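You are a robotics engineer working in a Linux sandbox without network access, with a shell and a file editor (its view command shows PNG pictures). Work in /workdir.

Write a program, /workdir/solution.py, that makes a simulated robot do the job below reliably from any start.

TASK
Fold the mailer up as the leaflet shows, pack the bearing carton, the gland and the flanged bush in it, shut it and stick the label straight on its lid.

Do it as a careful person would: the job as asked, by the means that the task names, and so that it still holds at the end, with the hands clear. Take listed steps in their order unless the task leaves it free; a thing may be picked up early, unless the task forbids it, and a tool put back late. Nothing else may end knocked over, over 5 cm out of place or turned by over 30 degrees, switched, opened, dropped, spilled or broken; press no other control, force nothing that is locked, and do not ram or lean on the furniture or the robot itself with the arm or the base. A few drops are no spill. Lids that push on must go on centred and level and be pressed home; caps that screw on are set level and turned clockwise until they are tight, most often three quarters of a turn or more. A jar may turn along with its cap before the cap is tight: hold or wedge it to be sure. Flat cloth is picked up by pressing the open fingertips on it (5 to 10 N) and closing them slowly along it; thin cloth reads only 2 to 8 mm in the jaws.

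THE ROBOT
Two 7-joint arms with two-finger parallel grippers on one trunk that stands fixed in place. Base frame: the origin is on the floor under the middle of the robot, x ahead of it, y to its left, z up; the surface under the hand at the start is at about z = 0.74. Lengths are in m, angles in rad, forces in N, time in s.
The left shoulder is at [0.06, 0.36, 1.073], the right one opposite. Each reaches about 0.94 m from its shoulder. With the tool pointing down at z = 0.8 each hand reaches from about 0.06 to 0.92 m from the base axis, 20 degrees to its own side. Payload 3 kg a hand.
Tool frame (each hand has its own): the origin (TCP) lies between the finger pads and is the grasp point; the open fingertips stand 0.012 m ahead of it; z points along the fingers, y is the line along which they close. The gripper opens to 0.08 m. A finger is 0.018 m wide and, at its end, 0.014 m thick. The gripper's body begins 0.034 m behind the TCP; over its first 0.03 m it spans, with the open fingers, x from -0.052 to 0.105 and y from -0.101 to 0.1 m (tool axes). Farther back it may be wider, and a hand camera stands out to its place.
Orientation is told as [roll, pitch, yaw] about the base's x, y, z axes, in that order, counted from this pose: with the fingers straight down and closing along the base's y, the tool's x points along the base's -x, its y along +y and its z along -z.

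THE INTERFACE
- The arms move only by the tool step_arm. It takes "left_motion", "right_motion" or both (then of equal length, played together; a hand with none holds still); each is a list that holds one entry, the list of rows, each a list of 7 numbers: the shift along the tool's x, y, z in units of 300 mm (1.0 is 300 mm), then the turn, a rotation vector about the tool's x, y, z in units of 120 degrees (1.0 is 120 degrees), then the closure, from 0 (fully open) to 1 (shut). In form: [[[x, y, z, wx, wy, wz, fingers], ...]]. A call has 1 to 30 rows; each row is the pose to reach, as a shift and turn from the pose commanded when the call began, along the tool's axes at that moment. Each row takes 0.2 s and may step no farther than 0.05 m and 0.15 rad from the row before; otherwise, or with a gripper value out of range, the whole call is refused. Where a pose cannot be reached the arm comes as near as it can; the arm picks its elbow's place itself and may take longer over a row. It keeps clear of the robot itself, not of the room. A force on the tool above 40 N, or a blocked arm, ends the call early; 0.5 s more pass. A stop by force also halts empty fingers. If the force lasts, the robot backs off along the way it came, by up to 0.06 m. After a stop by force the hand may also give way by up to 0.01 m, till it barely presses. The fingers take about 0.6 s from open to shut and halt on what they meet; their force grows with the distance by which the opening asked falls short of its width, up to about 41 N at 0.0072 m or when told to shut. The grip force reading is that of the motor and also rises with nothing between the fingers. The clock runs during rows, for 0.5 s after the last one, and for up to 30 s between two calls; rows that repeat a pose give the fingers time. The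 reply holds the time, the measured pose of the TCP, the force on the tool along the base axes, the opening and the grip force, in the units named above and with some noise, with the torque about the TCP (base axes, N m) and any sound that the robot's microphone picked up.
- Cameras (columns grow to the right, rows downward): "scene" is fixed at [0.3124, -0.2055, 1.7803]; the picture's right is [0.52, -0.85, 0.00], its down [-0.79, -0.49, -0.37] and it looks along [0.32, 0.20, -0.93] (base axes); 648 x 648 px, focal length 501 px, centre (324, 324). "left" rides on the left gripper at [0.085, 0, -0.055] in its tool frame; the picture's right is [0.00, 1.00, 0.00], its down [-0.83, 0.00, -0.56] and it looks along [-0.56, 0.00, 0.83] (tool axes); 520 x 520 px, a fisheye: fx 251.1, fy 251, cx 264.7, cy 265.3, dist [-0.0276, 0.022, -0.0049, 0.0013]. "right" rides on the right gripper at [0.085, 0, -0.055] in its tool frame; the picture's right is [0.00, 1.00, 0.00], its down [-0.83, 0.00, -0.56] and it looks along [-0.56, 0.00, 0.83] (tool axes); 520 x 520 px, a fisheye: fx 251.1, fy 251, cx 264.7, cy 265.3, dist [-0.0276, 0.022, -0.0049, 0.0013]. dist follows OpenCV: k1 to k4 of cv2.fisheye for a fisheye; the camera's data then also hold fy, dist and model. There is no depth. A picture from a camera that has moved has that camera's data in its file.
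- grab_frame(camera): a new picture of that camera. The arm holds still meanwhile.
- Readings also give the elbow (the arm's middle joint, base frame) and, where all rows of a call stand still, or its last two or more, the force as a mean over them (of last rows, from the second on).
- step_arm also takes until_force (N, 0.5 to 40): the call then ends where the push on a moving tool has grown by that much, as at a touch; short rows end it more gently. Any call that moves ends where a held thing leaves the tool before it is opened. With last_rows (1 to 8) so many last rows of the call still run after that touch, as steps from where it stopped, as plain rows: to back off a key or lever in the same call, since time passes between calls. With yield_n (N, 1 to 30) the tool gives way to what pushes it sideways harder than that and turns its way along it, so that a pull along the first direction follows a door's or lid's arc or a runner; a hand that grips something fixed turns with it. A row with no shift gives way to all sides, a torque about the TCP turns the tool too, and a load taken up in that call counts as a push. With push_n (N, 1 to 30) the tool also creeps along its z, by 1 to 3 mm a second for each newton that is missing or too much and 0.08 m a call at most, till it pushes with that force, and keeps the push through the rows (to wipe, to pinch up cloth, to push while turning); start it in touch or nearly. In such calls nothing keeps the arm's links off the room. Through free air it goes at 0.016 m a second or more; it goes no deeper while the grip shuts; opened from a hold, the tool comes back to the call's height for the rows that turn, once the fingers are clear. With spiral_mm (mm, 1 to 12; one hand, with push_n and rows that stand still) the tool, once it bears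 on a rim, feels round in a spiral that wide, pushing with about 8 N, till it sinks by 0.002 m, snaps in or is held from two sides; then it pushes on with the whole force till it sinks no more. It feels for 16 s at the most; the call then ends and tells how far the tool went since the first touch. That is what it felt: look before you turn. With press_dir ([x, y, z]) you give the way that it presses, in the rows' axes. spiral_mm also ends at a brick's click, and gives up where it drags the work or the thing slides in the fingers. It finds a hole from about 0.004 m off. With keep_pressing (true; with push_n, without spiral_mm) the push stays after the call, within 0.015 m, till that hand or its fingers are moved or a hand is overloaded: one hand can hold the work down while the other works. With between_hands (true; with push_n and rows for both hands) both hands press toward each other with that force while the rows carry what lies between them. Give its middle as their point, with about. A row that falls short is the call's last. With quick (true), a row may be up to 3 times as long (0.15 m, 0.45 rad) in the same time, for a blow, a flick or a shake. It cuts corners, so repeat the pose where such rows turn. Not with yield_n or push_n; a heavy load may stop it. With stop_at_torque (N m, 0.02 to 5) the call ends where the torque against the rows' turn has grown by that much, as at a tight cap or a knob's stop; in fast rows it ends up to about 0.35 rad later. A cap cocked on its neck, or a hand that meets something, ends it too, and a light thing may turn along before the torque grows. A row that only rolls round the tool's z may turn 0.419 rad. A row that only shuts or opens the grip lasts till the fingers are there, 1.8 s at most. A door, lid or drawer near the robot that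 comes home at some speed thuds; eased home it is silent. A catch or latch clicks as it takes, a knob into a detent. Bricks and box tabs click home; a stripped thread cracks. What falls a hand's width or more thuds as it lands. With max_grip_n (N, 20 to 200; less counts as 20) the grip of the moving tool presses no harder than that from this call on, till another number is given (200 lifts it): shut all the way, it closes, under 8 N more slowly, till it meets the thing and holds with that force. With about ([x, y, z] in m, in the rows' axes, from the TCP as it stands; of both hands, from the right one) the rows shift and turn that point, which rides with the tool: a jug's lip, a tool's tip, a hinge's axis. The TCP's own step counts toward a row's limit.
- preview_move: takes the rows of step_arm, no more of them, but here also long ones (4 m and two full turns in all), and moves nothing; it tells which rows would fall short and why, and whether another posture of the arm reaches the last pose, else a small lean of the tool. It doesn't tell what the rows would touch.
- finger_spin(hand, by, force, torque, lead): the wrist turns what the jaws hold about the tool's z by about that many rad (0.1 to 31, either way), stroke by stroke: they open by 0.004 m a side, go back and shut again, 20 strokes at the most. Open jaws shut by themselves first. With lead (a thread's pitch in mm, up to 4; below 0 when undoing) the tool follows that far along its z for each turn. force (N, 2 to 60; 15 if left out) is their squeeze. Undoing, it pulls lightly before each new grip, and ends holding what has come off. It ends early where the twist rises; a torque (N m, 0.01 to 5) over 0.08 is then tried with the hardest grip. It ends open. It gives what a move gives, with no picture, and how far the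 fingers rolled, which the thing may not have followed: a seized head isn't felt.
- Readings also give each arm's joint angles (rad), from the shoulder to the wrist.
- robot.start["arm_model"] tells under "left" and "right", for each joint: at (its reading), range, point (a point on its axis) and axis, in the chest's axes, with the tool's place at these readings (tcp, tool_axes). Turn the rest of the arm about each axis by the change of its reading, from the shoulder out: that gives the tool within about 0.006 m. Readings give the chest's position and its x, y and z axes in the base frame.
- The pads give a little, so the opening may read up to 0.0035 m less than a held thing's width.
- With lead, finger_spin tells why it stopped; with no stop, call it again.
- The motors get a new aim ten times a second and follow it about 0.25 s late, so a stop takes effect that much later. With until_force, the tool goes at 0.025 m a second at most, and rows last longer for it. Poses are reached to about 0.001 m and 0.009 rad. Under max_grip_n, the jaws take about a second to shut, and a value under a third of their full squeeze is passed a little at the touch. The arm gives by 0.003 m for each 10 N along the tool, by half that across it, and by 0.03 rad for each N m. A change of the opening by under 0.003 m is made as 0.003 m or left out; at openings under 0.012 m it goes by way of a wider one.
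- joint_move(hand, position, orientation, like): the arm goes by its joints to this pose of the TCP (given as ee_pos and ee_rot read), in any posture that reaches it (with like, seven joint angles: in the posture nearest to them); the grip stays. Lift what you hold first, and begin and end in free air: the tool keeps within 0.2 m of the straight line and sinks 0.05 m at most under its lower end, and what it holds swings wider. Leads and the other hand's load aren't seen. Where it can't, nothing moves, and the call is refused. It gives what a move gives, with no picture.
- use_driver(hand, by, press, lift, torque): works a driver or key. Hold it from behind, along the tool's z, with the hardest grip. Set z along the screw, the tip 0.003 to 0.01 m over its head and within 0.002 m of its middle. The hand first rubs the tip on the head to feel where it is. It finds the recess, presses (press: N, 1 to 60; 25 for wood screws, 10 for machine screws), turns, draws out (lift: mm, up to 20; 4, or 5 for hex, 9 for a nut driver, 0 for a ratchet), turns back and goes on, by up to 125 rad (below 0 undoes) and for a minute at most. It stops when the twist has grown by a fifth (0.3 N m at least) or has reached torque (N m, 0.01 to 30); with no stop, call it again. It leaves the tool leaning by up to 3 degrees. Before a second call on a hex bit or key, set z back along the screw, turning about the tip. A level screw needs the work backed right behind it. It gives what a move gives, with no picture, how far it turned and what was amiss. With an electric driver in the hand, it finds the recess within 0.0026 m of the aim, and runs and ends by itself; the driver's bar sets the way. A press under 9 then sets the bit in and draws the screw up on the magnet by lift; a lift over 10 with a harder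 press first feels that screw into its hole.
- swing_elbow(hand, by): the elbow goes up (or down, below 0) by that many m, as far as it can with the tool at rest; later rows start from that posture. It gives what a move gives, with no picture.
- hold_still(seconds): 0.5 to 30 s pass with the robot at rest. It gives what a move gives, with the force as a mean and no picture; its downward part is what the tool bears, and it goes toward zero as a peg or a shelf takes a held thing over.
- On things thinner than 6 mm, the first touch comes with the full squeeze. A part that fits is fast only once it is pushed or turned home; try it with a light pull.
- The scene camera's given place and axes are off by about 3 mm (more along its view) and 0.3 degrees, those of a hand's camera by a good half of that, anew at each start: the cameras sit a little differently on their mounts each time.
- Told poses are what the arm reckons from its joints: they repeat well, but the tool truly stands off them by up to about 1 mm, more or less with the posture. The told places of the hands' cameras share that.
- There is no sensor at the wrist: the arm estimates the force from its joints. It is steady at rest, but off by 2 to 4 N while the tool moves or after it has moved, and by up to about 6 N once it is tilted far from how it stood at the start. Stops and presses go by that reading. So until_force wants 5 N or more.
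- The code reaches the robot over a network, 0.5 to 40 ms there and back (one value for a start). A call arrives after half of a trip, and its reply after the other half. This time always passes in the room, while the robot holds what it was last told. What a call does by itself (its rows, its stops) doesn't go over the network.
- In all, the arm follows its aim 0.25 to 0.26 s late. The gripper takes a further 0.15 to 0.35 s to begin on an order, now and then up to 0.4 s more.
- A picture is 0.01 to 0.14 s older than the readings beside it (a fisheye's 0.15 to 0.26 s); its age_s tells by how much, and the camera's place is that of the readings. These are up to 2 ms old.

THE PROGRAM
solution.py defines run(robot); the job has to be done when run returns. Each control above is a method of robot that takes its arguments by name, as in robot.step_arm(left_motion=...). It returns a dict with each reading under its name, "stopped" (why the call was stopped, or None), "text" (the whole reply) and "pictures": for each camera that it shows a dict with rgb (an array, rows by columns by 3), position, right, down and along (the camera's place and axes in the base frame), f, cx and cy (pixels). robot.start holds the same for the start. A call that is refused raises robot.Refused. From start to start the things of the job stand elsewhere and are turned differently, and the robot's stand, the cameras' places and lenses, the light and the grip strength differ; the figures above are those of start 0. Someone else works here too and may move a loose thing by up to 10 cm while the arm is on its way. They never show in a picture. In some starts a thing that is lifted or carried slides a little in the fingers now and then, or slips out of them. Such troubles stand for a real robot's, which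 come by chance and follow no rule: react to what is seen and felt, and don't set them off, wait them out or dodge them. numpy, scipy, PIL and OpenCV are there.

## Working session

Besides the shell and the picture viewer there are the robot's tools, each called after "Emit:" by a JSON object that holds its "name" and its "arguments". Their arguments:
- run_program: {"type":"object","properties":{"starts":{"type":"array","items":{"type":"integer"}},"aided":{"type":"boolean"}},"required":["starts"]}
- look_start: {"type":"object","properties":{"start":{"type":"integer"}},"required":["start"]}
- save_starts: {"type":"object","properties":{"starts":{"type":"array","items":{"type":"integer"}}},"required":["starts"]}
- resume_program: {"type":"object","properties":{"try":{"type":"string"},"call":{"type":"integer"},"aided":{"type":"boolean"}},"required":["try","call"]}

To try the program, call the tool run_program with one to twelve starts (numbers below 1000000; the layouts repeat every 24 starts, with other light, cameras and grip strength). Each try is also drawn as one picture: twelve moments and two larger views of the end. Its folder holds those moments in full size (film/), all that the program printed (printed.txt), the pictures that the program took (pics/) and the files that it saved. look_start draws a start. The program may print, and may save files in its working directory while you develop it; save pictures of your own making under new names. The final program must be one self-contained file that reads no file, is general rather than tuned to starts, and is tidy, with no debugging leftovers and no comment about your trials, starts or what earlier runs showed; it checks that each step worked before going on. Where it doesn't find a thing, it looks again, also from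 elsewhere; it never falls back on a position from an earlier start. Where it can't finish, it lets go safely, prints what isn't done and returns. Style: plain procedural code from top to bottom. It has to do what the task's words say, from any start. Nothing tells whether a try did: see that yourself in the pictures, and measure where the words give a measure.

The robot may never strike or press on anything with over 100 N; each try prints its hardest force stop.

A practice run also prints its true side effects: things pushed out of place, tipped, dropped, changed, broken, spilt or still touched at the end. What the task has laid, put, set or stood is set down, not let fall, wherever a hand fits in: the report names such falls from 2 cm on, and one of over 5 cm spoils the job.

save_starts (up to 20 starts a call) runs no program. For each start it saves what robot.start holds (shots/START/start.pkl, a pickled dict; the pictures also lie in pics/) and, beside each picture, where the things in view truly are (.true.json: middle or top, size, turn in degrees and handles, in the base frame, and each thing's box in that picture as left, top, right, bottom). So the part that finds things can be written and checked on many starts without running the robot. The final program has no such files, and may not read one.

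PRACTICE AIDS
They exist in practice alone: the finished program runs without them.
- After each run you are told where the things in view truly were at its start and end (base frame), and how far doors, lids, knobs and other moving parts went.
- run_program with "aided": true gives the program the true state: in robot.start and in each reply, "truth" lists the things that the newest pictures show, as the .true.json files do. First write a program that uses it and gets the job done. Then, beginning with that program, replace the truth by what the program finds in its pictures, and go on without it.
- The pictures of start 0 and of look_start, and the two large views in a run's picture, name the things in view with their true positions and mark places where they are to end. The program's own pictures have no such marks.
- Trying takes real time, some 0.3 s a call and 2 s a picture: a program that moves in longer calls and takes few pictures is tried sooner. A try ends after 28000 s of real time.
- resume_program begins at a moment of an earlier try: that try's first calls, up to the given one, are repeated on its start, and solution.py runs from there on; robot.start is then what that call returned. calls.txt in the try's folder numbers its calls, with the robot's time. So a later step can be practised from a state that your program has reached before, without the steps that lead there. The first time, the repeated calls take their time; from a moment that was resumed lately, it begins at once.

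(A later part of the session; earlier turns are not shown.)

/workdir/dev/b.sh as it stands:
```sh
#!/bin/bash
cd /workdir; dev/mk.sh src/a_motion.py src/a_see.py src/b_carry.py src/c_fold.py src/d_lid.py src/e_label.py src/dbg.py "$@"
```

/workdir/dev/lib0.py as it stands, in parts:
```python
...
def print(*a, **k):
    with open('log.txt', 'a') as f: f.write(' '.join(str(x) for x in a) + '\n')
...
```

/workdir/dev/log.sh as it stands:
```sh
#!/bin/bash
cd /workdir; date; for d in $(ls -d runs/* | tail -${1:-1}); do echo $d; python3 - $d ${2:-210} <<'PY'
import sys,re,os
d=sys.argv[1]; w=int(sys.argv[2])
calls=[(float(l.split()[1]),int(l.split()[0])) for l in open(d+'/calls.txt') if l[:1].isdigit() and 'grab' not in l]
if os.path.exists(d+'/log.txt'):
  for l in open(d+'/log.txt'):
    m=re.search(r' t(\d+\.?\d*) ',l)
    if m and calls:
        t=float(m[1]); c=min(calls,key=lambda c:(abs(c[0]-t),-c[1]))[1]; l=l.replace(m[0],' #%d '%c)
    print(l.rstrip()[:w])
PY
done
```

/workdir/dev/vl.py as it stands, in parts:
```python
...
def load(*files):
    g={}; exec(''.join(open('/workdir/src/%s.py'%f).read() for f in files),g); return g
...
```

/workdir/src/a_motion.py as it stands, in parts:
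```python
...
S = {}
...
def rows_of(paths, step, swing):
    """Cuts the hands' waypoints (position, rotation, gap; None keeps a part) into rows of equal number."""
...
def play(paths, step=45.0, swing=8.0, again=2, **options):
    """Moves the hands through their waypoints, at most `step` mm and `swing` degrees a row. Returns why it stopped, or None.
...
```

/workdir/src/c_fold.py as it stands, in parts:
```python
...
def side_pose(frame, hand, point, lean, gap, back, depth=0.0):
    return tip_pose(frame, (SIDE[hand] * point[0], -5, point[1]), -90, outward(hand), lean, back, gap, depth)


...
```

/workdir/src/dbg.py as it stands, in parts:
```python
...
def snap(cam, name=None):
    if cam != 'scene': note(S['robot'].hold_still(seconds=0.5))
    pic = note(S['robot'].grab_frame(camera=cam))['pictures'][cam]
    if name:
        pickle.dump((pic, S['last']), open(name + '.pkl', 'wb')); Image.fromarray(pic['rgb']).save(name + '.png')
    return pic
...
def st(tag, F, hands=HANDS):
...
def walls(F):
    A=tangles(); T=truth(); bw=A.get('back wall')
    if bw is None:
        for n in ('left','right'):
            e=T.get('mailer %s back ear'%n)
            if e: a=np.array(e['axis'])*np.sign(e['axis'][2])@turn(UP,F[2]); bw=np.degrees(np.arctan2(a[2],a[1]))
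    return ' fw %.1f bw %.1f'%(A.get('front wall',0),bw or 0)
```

View /workdir/dev/m.png

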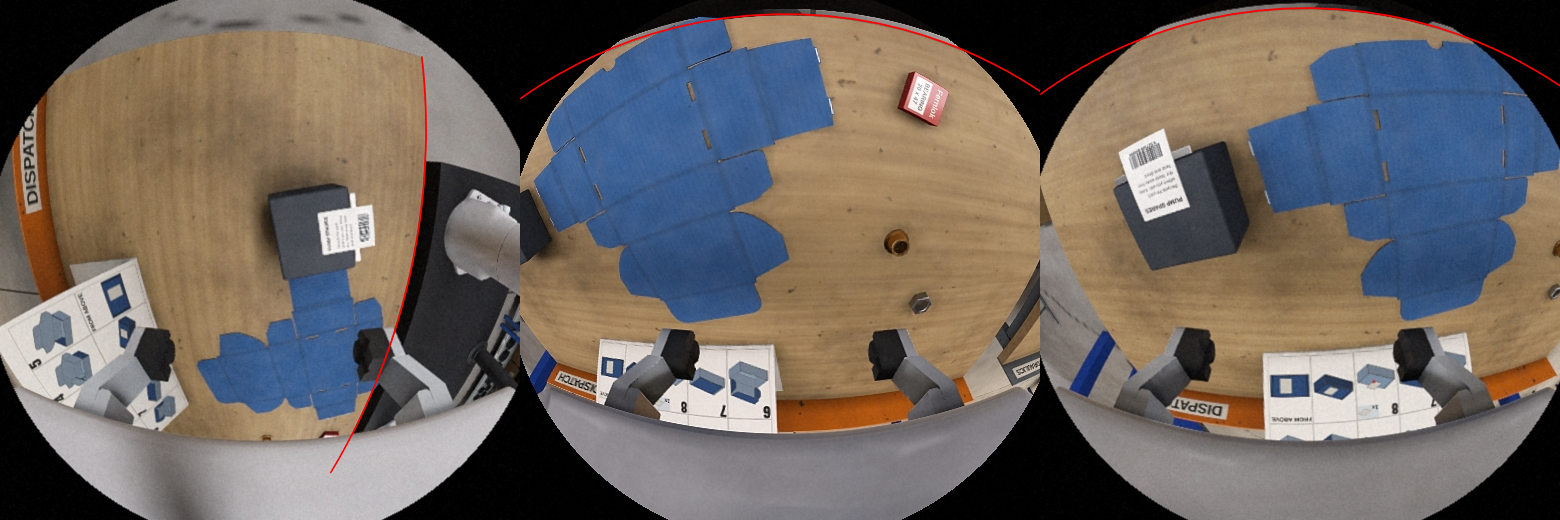

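```bash
cd /workdir && python3 - <<'E'
import pickle,glob
for r in ('095_start28','093_start25'):
  for f in sorted(glob.glob('/workdir/runs/%s/v*mailer.pkl'%r))[3:15]:
    l=pickle.load(open(f,'rb'))[1]; print(f[-14:-11],round(l['time']),l['left_joint angles'],l['left_elbow'])
E
cat > src/t9.py <<'E'
SHOW=('bw','fw','rbe','low','lid','llw')
def FIRST():
    F=S['frame']
    way=rows_of({'left':[side_pose(F,'left',(215,z),20,40,34) for z in (140,80)]},45,8)['left']
    for w in way:
        play({'left':[w]},again=0); snap('left'); st('row '+str(S['last']['left_joint angles'])+walls(F),F)
STOP_AT=9
E
dev/b.sh src/t9.py
```

```text
v14 82 [-0.047, 0.382, 0.555, 2.236, -0.354, 0.602, 0.745] [0.245, 0.3249, 1.3399]
v15 88 [-0.072, 0.337, 0.597, 2.239, -0.316, 0.639, 0.73] [0.2319, 0.3257, 1.3492]
v16 92 [-0.052, 0.387, 0.562, 2.225, -0.356, 0.618, 0.747] [0.246, 0.3261, 1.3391]
v17 104 [-0.452, -0.145, 0.764, 2.775, 0.216, 0.483, 0.106] [0.0971, 0.3148, 1.3939]
v18 108 [0.026, 0.056, 0.641, 2.766, 1.012, 0.248, -1.864] [0.1421, 0.308, 1.385]
v19 132 [-0.508, -0.433, 0.768, 2.677, 0.403, 0.833, -0.073] [0.0191, 0.2721, 1.385]
v20 147 [-0.072, 0.279, 0.539, 2.74, 0.176, 0.089, -1.302] [0.2179, 0.329, 1.3571]
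v21 173 [-0.052, 0.276, 0.522, 2.74, 0.183, 0.089, -1.302] [0.2171, 0.327, 1.3569]
v22 189 [-0.609, -0.463, 0.878, 2.658, 0.473, 0.859, -0.112] [0.0199, 0.2542, 1.3789]
v23 216 [0.419, 0.01, -0.23, 2.334, -0.003, 0.805, 0.185] [0.1439, 0.3428, 1.3881]
v24 238 [0.768, -0.356, -0.546, 2.674, -0.258, 0.798, 0.435] [0.0579, 0.421, 1.394]
v25 254 [1.058, -0.438, -0.852, 2.655, -0.449, 0.845, 0.578] [0.0719, 0.465, 1.382]
v14 124 [-2.131, 0.337, 2.332, 2.604, -0.333, 0.801, 0.466] [0.0839, 0.435, 1.39]
v15 140 [-0.279, 0.346, 0.63, 2.7, -0.309, 0.108, -0.949] [0.2361, 0.3599, 1.3481]
v16 168 [-0.276, 0.344, 0.627, 2.702, -0.3, 0.105, -0.96] [0.236, 0.3601, 1.348]
v17 184 [-1.016, -0.665, 1.241, 2.555, 0.768, 0.998, -0.346] [0.035, 0.171, 1.3381]
v18 212 [0.232, 0.077, -0.052, 2.248, 0.005, 0.813, 0.171] [0.1641, 0.3399, 1.3821]
v19 237 [0.522, -0.234, -0.3, 2.601, -0.093, 0.771, 0.291] [0.075, 0.38, 1.399]
v20 254 [0.035, -0.225, 0.192, 2.602, 0.061, 0.759, 0.188] [0.068, 0.3441, 1.3989]
v21 284 [0.297, -0.218, -0.073, 2.595, -0.024, 0.763, 0.244] [0.0729, 0.362, 1.3987]
v22 301 [0.113, 0.333, 0.368, 2.66, 0.344, 0.058, -1.457] [0.2319, 0.311, 1.346]
v23 318 [0.122, 0.332, 0.361, 2.66, 0.346, 0.058, -1.459] [0.2312, 0.3098, 1.3472]
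v24 340 [0.113, 0.333, 0.37, 2.663, 0.349, 0.049, -1.463] [0.2321, 0.3099, 1.3461]
v26 357 [0.169, 0.684, -0.098, 1.972, 0.14, 0.49, -0.12] [0.3209, 0.324, 1.266]
```

Emit:
{"name": "resume_program", "arguments": {"try": "095_start28", "call": 172, "aided": true}}

```text
start 28: the program ran to its end; ended at 278 s after 19 calls; force stops 2, the hardest at 40 N; side effects: none; picture: runs/097_start28/film.png
truly, at the start (base frame, m): mailer middle [0.451, -0.084, 0.741], turned -91.0 degrees; bearing carton middle [0.571, 0.138, 0.748], turned 106.0 degrees; mailer inside top [0.455, -0.084, 0.743], turned -91.0 degrees; gland middle [0.397, 0.25, 0.748], turned 152.0 degrees; flanged bush middle [0.311, 0.153, 0.749], turned 173.0 degrees; label middle [0.534, -0.365, 0.815], turned -95.0 degrees; label feeder middle [0.576, -0.369, 0.777], turned -95.0 degrees; mailer right lid wing middle [0.631, -0.199, 0.741], turned to 0.0 degrees (shut 90.0, open 0.0); mailer right back ear middle [0.539, -0.207, 0.741], turned to 0.0 degrees (shut 90.0, open 0.0); mailer right inner wall middle [0.447, -0.286, 0.741], turned to 0.0 degrees (shut 90.0, open 0.0); mailer left inner wall middle [0.456, 0.118, 0.741], turned to 0.0 degrees (shut 90.0, open 0.0); mailer right wall top middle [0.447, -0.25, 0.741], turned to 0.0 degrees (shut 90.0, open 0.0); mailer left wall top middle [0.455, 0.083, 0.741], turned to 0.0 degrees (shut 90.0, open 0.0); mailer right outer wall middle [0.448, -0.215, 0.741], turned to -0.0 degrees (shut 90.0, open 0.0); mailer left outer wall middle [0.454, 0.047, 0.741], turned to -0.0 degrees (shut 90.0, open 0.0); mailer left back ear middle [0.544, 0.036, 0.741], turned to 0.0 degrees (shut 90.0, open 0.0)
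truly, at the end (base frame, m): mailer middle [0.479, 0.082, 0.78], turned -96.0 degrees; bearing carton middle [0.65, 0.321, 0.748], turned 86.0 degrees; mailer inside top [0.483, 0.082, 0.778], turned -96.0 degrees; gland middle [0.391, 0.481, 0.748], turned 169.0 degrees; flanged bush middle [0.572, 0.401, 0.749], turned -153.0 degrees; label middle [0.534, -0.365, 0.815], turned -95.0 degrees; label feeder middle [0.576, -0.369, 0.777], turned -95.0 degrees; mailer left inner wall middle [0.538, 0.258, 0.828], turned to 1.3 degrees (shut 90.0, open 0.0); mailer left wall top middle [0.521, 0.232, 0.811], turned to 1.2 degrees (shut 90.0, open 0.0); mailer left front ear middle [0.471, 0.18, 0.848], turned to 86.3 degrees (shut 90.0, open 0.0); mailer left outer wall middle [0.504, 0.205, 0.795], turned to 37.1 degrees (shut 90.0, open 0.0); mailer left back ear middle [0.564, 0.17, 0.768], turned to 89.0 degrees (shut 90.0, open 0.0); mailer right inner wall middle [0.46, -0.119, 0.781], turned to 0.3 degrees (shut 90.0, open 0.0); mailer front wall middle [0.435, 0.087, 0.85], turned to 51.3 degrees (shut 90.0, open 0.0); mailer left lid wing middle [0.657, 0.176, 0.742], turned to 1.3 degrees (shut 90.0, open 0.0); mailer right wall top middle [0.463, -0.084, 0.781], turned to 0.7 degrees (shut 90.0, open 0.0)
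truly, parts that move: mailer right lid wing turns from 90 (shut) to 0 (open) degrees: 0 at the start, 0 to 1.4 on the way, 1.4 at the end; mailer right back ear turns from 90 (shut) to 0 (open) degrees: 0 at the start, 0 to 172 on the way, 89.2 at the end; mailer right inner wall turns from 90 (shut) to 0 (open) degrees: 0 at the start, 0 to 0.3 on the way, 0.3 at the end; mailer left inner wall turns from 90 (shut) to 0 (open) degrees: 0 at the start, 0 to 6.1 on the way, 1.3 at the end; mailer right wall top turns from 90 (shut) to 0 (open) degrees: 0 at the start, 0 to 0.8 on the way, 0.7 at the end; mailer left wall top turns from 90 (shut) to 0 (open) degrees: 0 at the start, 0 to 6.9 on the way, 1.2 at the end; mailer right outer wall turns from 90 (shut) to 0 (open) degrees: -0 at the start, -0 to 7.5 on the way, 0.3 at the end; mailer left outer wall turns from 90 (shut) to 0 (open) degrees: -0 at the start, -0 to 84.9 on the way, 37.1 at the end
The mailer is folded, packed, shut and labelled.
```

```bash
cd /workdir && dev/log.sh 1 250
```

```text
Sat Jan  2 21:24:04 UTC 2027
runs/097_start28
row [1.093, -0.41, -1.019, 2.698, -0.37, 0.689, 0.408] fw 84.1 bw 88.2 #174 L(-203.6 -18.2 202.5) F(-0 -1 1) g67.0 R(76.6 -58.8 34.3) F(-0 -3 11) g8.1 M(0.4 1.8 -0.2) bw=88 fw=84 rbe=90
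row [1.222, -0.374, -1.26, 2.712, -0.241, 0.564, 0.194] fw 83.9 bw 88.3 #177 L(-226.8 -11.4 171.7) F(0 -1 1) g52.9 R(76.7 -58.9 34.4) F(-0 -3 11) g8.1 M(0.4 2.0 -0.2) bw=88 fw=84 rbe=90
row [1.45, -0.424, -1.602, 2.688, -0.178, 0.501, 0.021] fw 83.8 bw 88.3 #180 L(-250.3 -4.2 140.4) F(-0 -1 0) g40.0 R(76.6 -58.9 34.5) F(1 -3 12) g8.1 M(0.4 2.0 -0.2) bw=88 fw=84 rbe=90
row [1.66, -0.428, -1.826, 2.688, -0.188, 0.414, 0.003] fw 83.7 bw 88.4 #183 L(-250.2 -5.0 110.3) F(-1 -1 -0) g40.0 R(76.6 -58.8 34.5) F(1 -2 12) g8.1 M(0.4 2.2 -0.3) bw=88 fw=84 low=38 rbe=90
row [1.854, -0.466, -2.04, 2.672, -0.241, 0.337, 0.017] fw 83.7 bw 88.4 #186 L(-250.5 -4.2 80.8) F(1 -2 0) g40.0 R(76.6 -58.8 34.5) F(1 -4 12) g8.1 M(0.4 2.3 -0.3) bw=88 fw=84 low=38 rbe=90
== STAGE done, 3 left #186 M(0.4 2.3 -0.3) bw=88 fw=84 low=38 rbe=90
```

```bash
cd /workdir && ls && wc -l src/*.py && cat dev/b.sh dev/log.sh dev/brief.sh dev/ed.py
```

```text
__pycache__
bak
dev
pics
runs
shots
solution.py
src
start0
  259 src/a_motion.py
  386 src/a_see.py
  225 src/b_carry.py
  304 src/c_fold.py
  140 src/d_lid.py
  124 src/dbg.py
  120 src/e_label.py
   13 src/t1.py
   29 src/t2.py
   14 src/t3.py
   21 src/t4.py
    9 src/t5.py
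   18 src/t6.py
   10 src/t7.py
   10 src/t8.py
    7 src/t9.py
 1689 total
#!/bin/bash
cd /workdir; dev/mk.sh src/a_motion.py src/a_see.py src/b_carry.py src/c_fold.py src/d_lid.py src/e_label.py src/dbg.py "$@"
#!/bin/bash
cd /workdir; date; for d in $(ls -d runs/* | tail -${1:-1}); do echo $d; python3 - $d ${2:-210} <<'PY'
import sys,re,os
d=sys.argv[1]; w=int(sys.argv[2])
calls=[(float(l.split()[1]),int(l.split()[0])) for l in open(d+'/calls.txt') if l[:1].isdigit() and 'grab' not in l]
if os.path.exists(d+'/log.txt'):
  for l in open(d+'/log.txt'):
    m=re.search(r' t(\d+\.?\d*) ',l)
    if m and calls:
        t=float(m[1]); c=min(calls,key=lambda c:(abs(c[0]-t),-c[1]))[1]; l=l.replace(m[0],' #%d '%c)
    print(l.rstrip()[:w])
PY
done
#!/bin/bash
cd /workdir; dev/log.sh ${1:-1} ${2:-190} | grep -E "^(Sat|Sun|runs|STOP|TROUBLE|ATTEMPT|trouble|edge|hold|palm|off fw|label pr|on lid|parts|tipped.*tilt[0-5]|upright)|VISION OFF|moved [0-9][0-9]|thud|crack" | sed -E 's/ F\([-0-9 ]*\) g/ g/g; s/\(the readings.*\[\]//' | awk '/^parts/{p=$0;next} /^runs/{if(p)print p;p=""} {print} END{if(p)print p}'
def sub(path, old, new, count=1):
    path='/workdir/src/%s.py'%path
    s=open(path).read(); assert s.count(old)>=1,(path,old[:60]); assert count==0 or s.count(old)==1,('many',path,old[:60]); open(path,'w').write(s.replace(old,new))
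def between(path, a, b, new):
    path='/workdir/src/%s.py'%path
    s=open(path).read(); i=s.index(a); j=s.index(b,i) if b else len(s); open(path,'w').write(s[:i]+new+s[j:])
```

```bash
cd /workdir && cat src/a_motion.py
```

```text
import re
from itertools import product

import numpy as np
import cv2
from scipy.spatial.transform import Rotation as Rot

HANDS = ('left', 'right')
SIDE = {'left': -1, 'right': 1}
OTHER = {'left': 'right', 'right': 'left'}
TABLE = 0.74
UP = np.array([0.0, 0.0, 1.0])
DOWN_POSE = np.diag([-1.0, 1.0, -1.0])
TIP = 12.0          # mm from the TCP to the fingertips
HALF_FINGER = 8.8   # mm, half a finger's width
THICK_FINGER = 14.0
S = {}


class Trouble(Exception):
    """A step that did not work."""


def check(condition, trouble):
    if not condition:
        raise Trouble(trouble)


# ---------------------------------------------------------------- geometry

def sin(a):
    return np.sin(np.radians(a))


def cos(a):
    return np.cos(np.radians(a))


def wrap(a, period=360.0):
    return (a + period / 2) % period - period / 2


def turn(axis, degrees):
    return Rot.from_rotvec(np.asarray(axis, float) * np.radians(degrees)).as_matrix()


def heading(a):
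    return np.array([cos(a), sin(a), 0.0])


def place(frame, point):
    """Base position of a point (mm) of a frame (x, y, yaw) that lies on the table."""
    return np.array([frame[0], frame[1], TABLE]) + np.asarray(point, float) @ turn(UP, frame[2]).T / 1000


def local(frame, position):
    return (np.asarray(position, float) - [frame[0], frame[1], TABLE]) @ turn(UP, frame[2]) * 1000


def tip_pose(frame, point, camera, out=0.0, lean=0.0, back=0.0, gap=0.0, depth=0.0):
    """A waypoint with the fingertips at a point of the frame, or `depth` mm beyond it.

    The hand's camera is on the side of the heading `camera`. The hand leans toward the heading `out`,
    and its axis lies `back` mm that way from the point.
    """
    way = heading(frame[2] + out)
    tilt = turn(np.cross(UP, way), lean)
    rotation = tilt @ turn(UP, frame[2] + camera + 180) @ DOWN_POSE
    return place(frame, point) + tilt @ (UP * (TIP - depth) + way * back) / 1000, rotation, gap


# ---------------------------------------------------------------- moving

def note(reply):
    S['clicks'] += sum(line.count('click') for line in reply['text'].split('\n') if line.startswith('heard'))
    S['last'] = {**S['last'], **{k: v for k, v in reply.items() if k != 'pictures'}}
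    return reply


def clicks():
    """How many clicks were heard since this was last asked."""
    count, S['clicks'] = S['clicks'], 0
    return count


def measured(hand):
    last = S['last']
    return np.array(last[hand + '_ee_pos']), Rot.from_euler('xyz', last[hand + '_ee_rot']).as_matrix() @ DOWN_POSE


def force(hand):
    return np.array(S['last'][hand + '_wrist_force'])


def opening(hand):
    return S['last'][hand + '_finger_gap'] * 1000


def adopt(hand):
    S['aim'][hand] = (*measured(hand), S['aim'][hand][2])
    S['unsure'].add(hand)


def begin(robot):
    S.update(robot=robot, last=dict(robot.start), aim={}, unsure=set(), clicks=0)
    for hand in HANDS:
        S['aim'][hand] = (*measured(hand), min(80.0, opening(hand)))


def rows_of(paths, step, swing):
    """Cuts the hands' waypoints (position, rotation, gap; None keeps a part) into rows of equal number."""
    now = {hand: S['aim'][hand] for hand in paths}
    rows = {hand: [] for hand in paths}
    for waypoints in zip(*paths.values()):
        goal = {hand: tuple(old if new is None else new for old, new in zip(now[hand], waypoint))
                for hand, waypoint in zip(paths, waypoints)}
        spin = {hand: Rot.from_matrix(now[hand][1].T @ goal[hand][1]).as_rotvec() for hand in paths}
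        count = max(max(np.linalg.norm(goal[hand][0] - now[hand][0]) * 1000 / step,
                        np.degrees(np.linalg.norm(spin[hand])) / swing) for hand in paths)
        count = max(1, int(np.ceil(count - 1e-6)))
        for hand in paths:
            (p0, r0, g0), (p1, _, g1) = now[hand], goal[hand]
            for t in np.arange(1, count + 1) / count:
                rows[hand].append((p0 + t * (p1 - p0), r0 @ Rot.from_rotvec(spin[hand] * t).as_matrix(), g0 + t * (g1 - g0)))
        now = goal
    return rows


def encode(origin, rows):
    p0, r0 = origin[:2]
    return [[[*map(float, r0.T @ (p - p0) / 0.3), *map(float, Rot.from_matrix(r0.T @ r).as_rotvec() / np.radians(120)),
              float(np.clip(1 - gap / 80, 0, 1))] for p, r, gap in rows]]


def holds_card(hand):
    return S['aim'][hand][2] == 0 and 1.5 < opening(hand) < 6


def play(paths, step=45.0, swing=8.0, again=2, **options):
    """Moves the hands through their waypoints, at most `step` mm and `swing` degrees a row. Returns why it stopped, or None.

    It carries on where the fingers have only come off something, or a hand that pinches the card felt a jolt.
    """
    rows = rows_of(paths, step, swing)
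    resting = {hand: [S['aim'][hand]] for hand in HANDS if hand not in paths}
    done, total = 0, len(rows[next(iter(paths))])
    while done < total:
        end = done + 1
        while end < min(total, done + 30) and all(
                np.abs(np.array(encode(S['aim'][hand], rows[hand][end:end + 1]))[0, 0, :6]).max() < 0.98 for hand in paths):
            end += 1
        motions = {hand + '_motion': encode(S['aim'][hand], rows[hand][done:end]) for hand in paths}
        reply = note(S['robot'].step_arm(**motions, **options))
        for hand in paths:
            S['aim'][hand] = rows[hand][end - 1]
        stop = reply['stopped'] or ('out of reach' if 'out of reach' in reply['text'] else None)
        if stop:
            report(stop, reply, options)
            overload = 'its limit' in stop
            for hand in HANDS if overload else paths:
                adopt(hand)
            where = re.search(r'row (\d+) \((left|right)', stop)
            if not (again and where and ('left the tool' in stop or overload and holds_card(where[2]))):
                return stop
            if overload and resting:
                play(resting, 3, 2, 0)
            return play({hand: rows[hand][done + int(where[1]) - 1:] for hand in paths}, step, swing, again - 1, **options)
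        done = end
    return None


def move_both(paths, **options):
    stop = play(paths, **options)
    if stop:
        raise Trouble('a move was stopped: %s' % stop)


def move(hand, *waypoints, **options):
    move_both({hand: waypoints}, **options)


def grip(hand, gap, rows=2, **options):
    move(hand, *[(None, None, gap)] * rows, **options)


def let_go(hand, gap):
    grip(hand, gap, 4)


def yaw_of(hand, position, rotation):
    """The hand's yaw (degrees), counted within what its last joint allows at that position."""
    tilt = np.cross(-rotation[:, 2], UP)
    size = np.linalg.norm(tilt)
    upright = turn(tilt / size, np.degrees(np.arctan2(size, -rotation[2, 2]))) @ rotation if size > 1e-6 else rotation
    middle = yaw_middle(hand, position)
    return middle + wrap(np.degrees(np.arctan2(-upright[1, 0], -upright[0, 0])) - middle)


def from_shoulder(hand, position):
    """Level distance (m) and heading of a position from the hand's shoulder."""
    dx, dy = position[0] - 0.06, position[1] + 0.36 * SIDE[hand]
    return np.hypot(dx, dy), np.degrees(np.arctan2(dy, dx))


def yaw_middle(hand, position):
    return from_shoulder(hand, position)[1] + 45 * SIDE[hand]


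def route(hand, goal, height):
    """Waypoints to a goal through free air: up to a height (mm, of the TCP), across, and down."""
    p0, r0, g0 = S['aim'][hand]
    p1, r1, g1 = goal
    z = TABLE + height / 1000
    y0, y1 = yaw_of(hand, p0, r0), yaw_of(hand, p1, r1)
    lean0, lean1 = (Rot.from_matrix(r @ (turn(UP, y) @ DOWN_POSE).T).as_rotvec() for r, y in ((r0, y0), (r1, y1)))
    a, b = (np.array([p[0], p[1], max(p[2], z)]) for p in (p0, p1))
    nearest = min(0.34, from_shoulder(hand, a)[0], from_shoulder(hand, b)[0])
    across = []
    for t in (1 / 3, 2 / 3, 1):
        reach, azimuth = from_shoulder(hand, a + t * (b - a))
        across.append((a + t * (b - a) + heading(azimuth) * max(0, nearest - reach),
                       Rot.from_rotvec(lean0 + t * (lean1 - lean0)).as_matrix() @ turn(UP, y0 + t * (y1 - y0)) @ DOWN_POSE, g1))
    return [(a, r0, g0)] + across + [goal]


def travel_both(goals, height=130):
    """Goes to poses in free air. After a stop, that is where the hand's aim is read anew."""
    move_both({hand: route(hand, goal, height) for hand, goal in goals.items()})
    for hand in S['unsure'] & set(goals):
        adopt(hand)
        move(hand, goals[hand])
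        S['unsure'].discard(hand)


def travel(hand, goal, height=130):
    travel_both({hand: goal}, height)


def raised(waypoint, mm):
    return waypoint[0] + UP * mm / 1000, waypoint[1], waypoint[2]


def back_off(hand):
    """Opens the fingers a little, and draws the hand back along them and up."""
    adopt(hand)
    position, rotation, _ = S['aim'][hand]
    clear = position - 0.04 * rotation[:, 2]
    play({hand: [(None, None, min(80, opening(hand) + 14))] * 4 + [(clear, None, None), (clear + 0.06 * UP, None, None)]}, step=15)


def attempt(step, frame, hand):
    """Does a step with one hand. If that is stopped, the hand backs off and the other one takes its place again."""
    hold = S['aim'][OTHER[hand]]
    try:
        step(frame, hand)
    except Trouble as trouble:
        print('Backing off, as %s.' % trouble); log('ATTEMPT', step.__name__, trouble)
        back_off(hand)
        play({OTHER[hand]: [hold]}, 12, 3)
```

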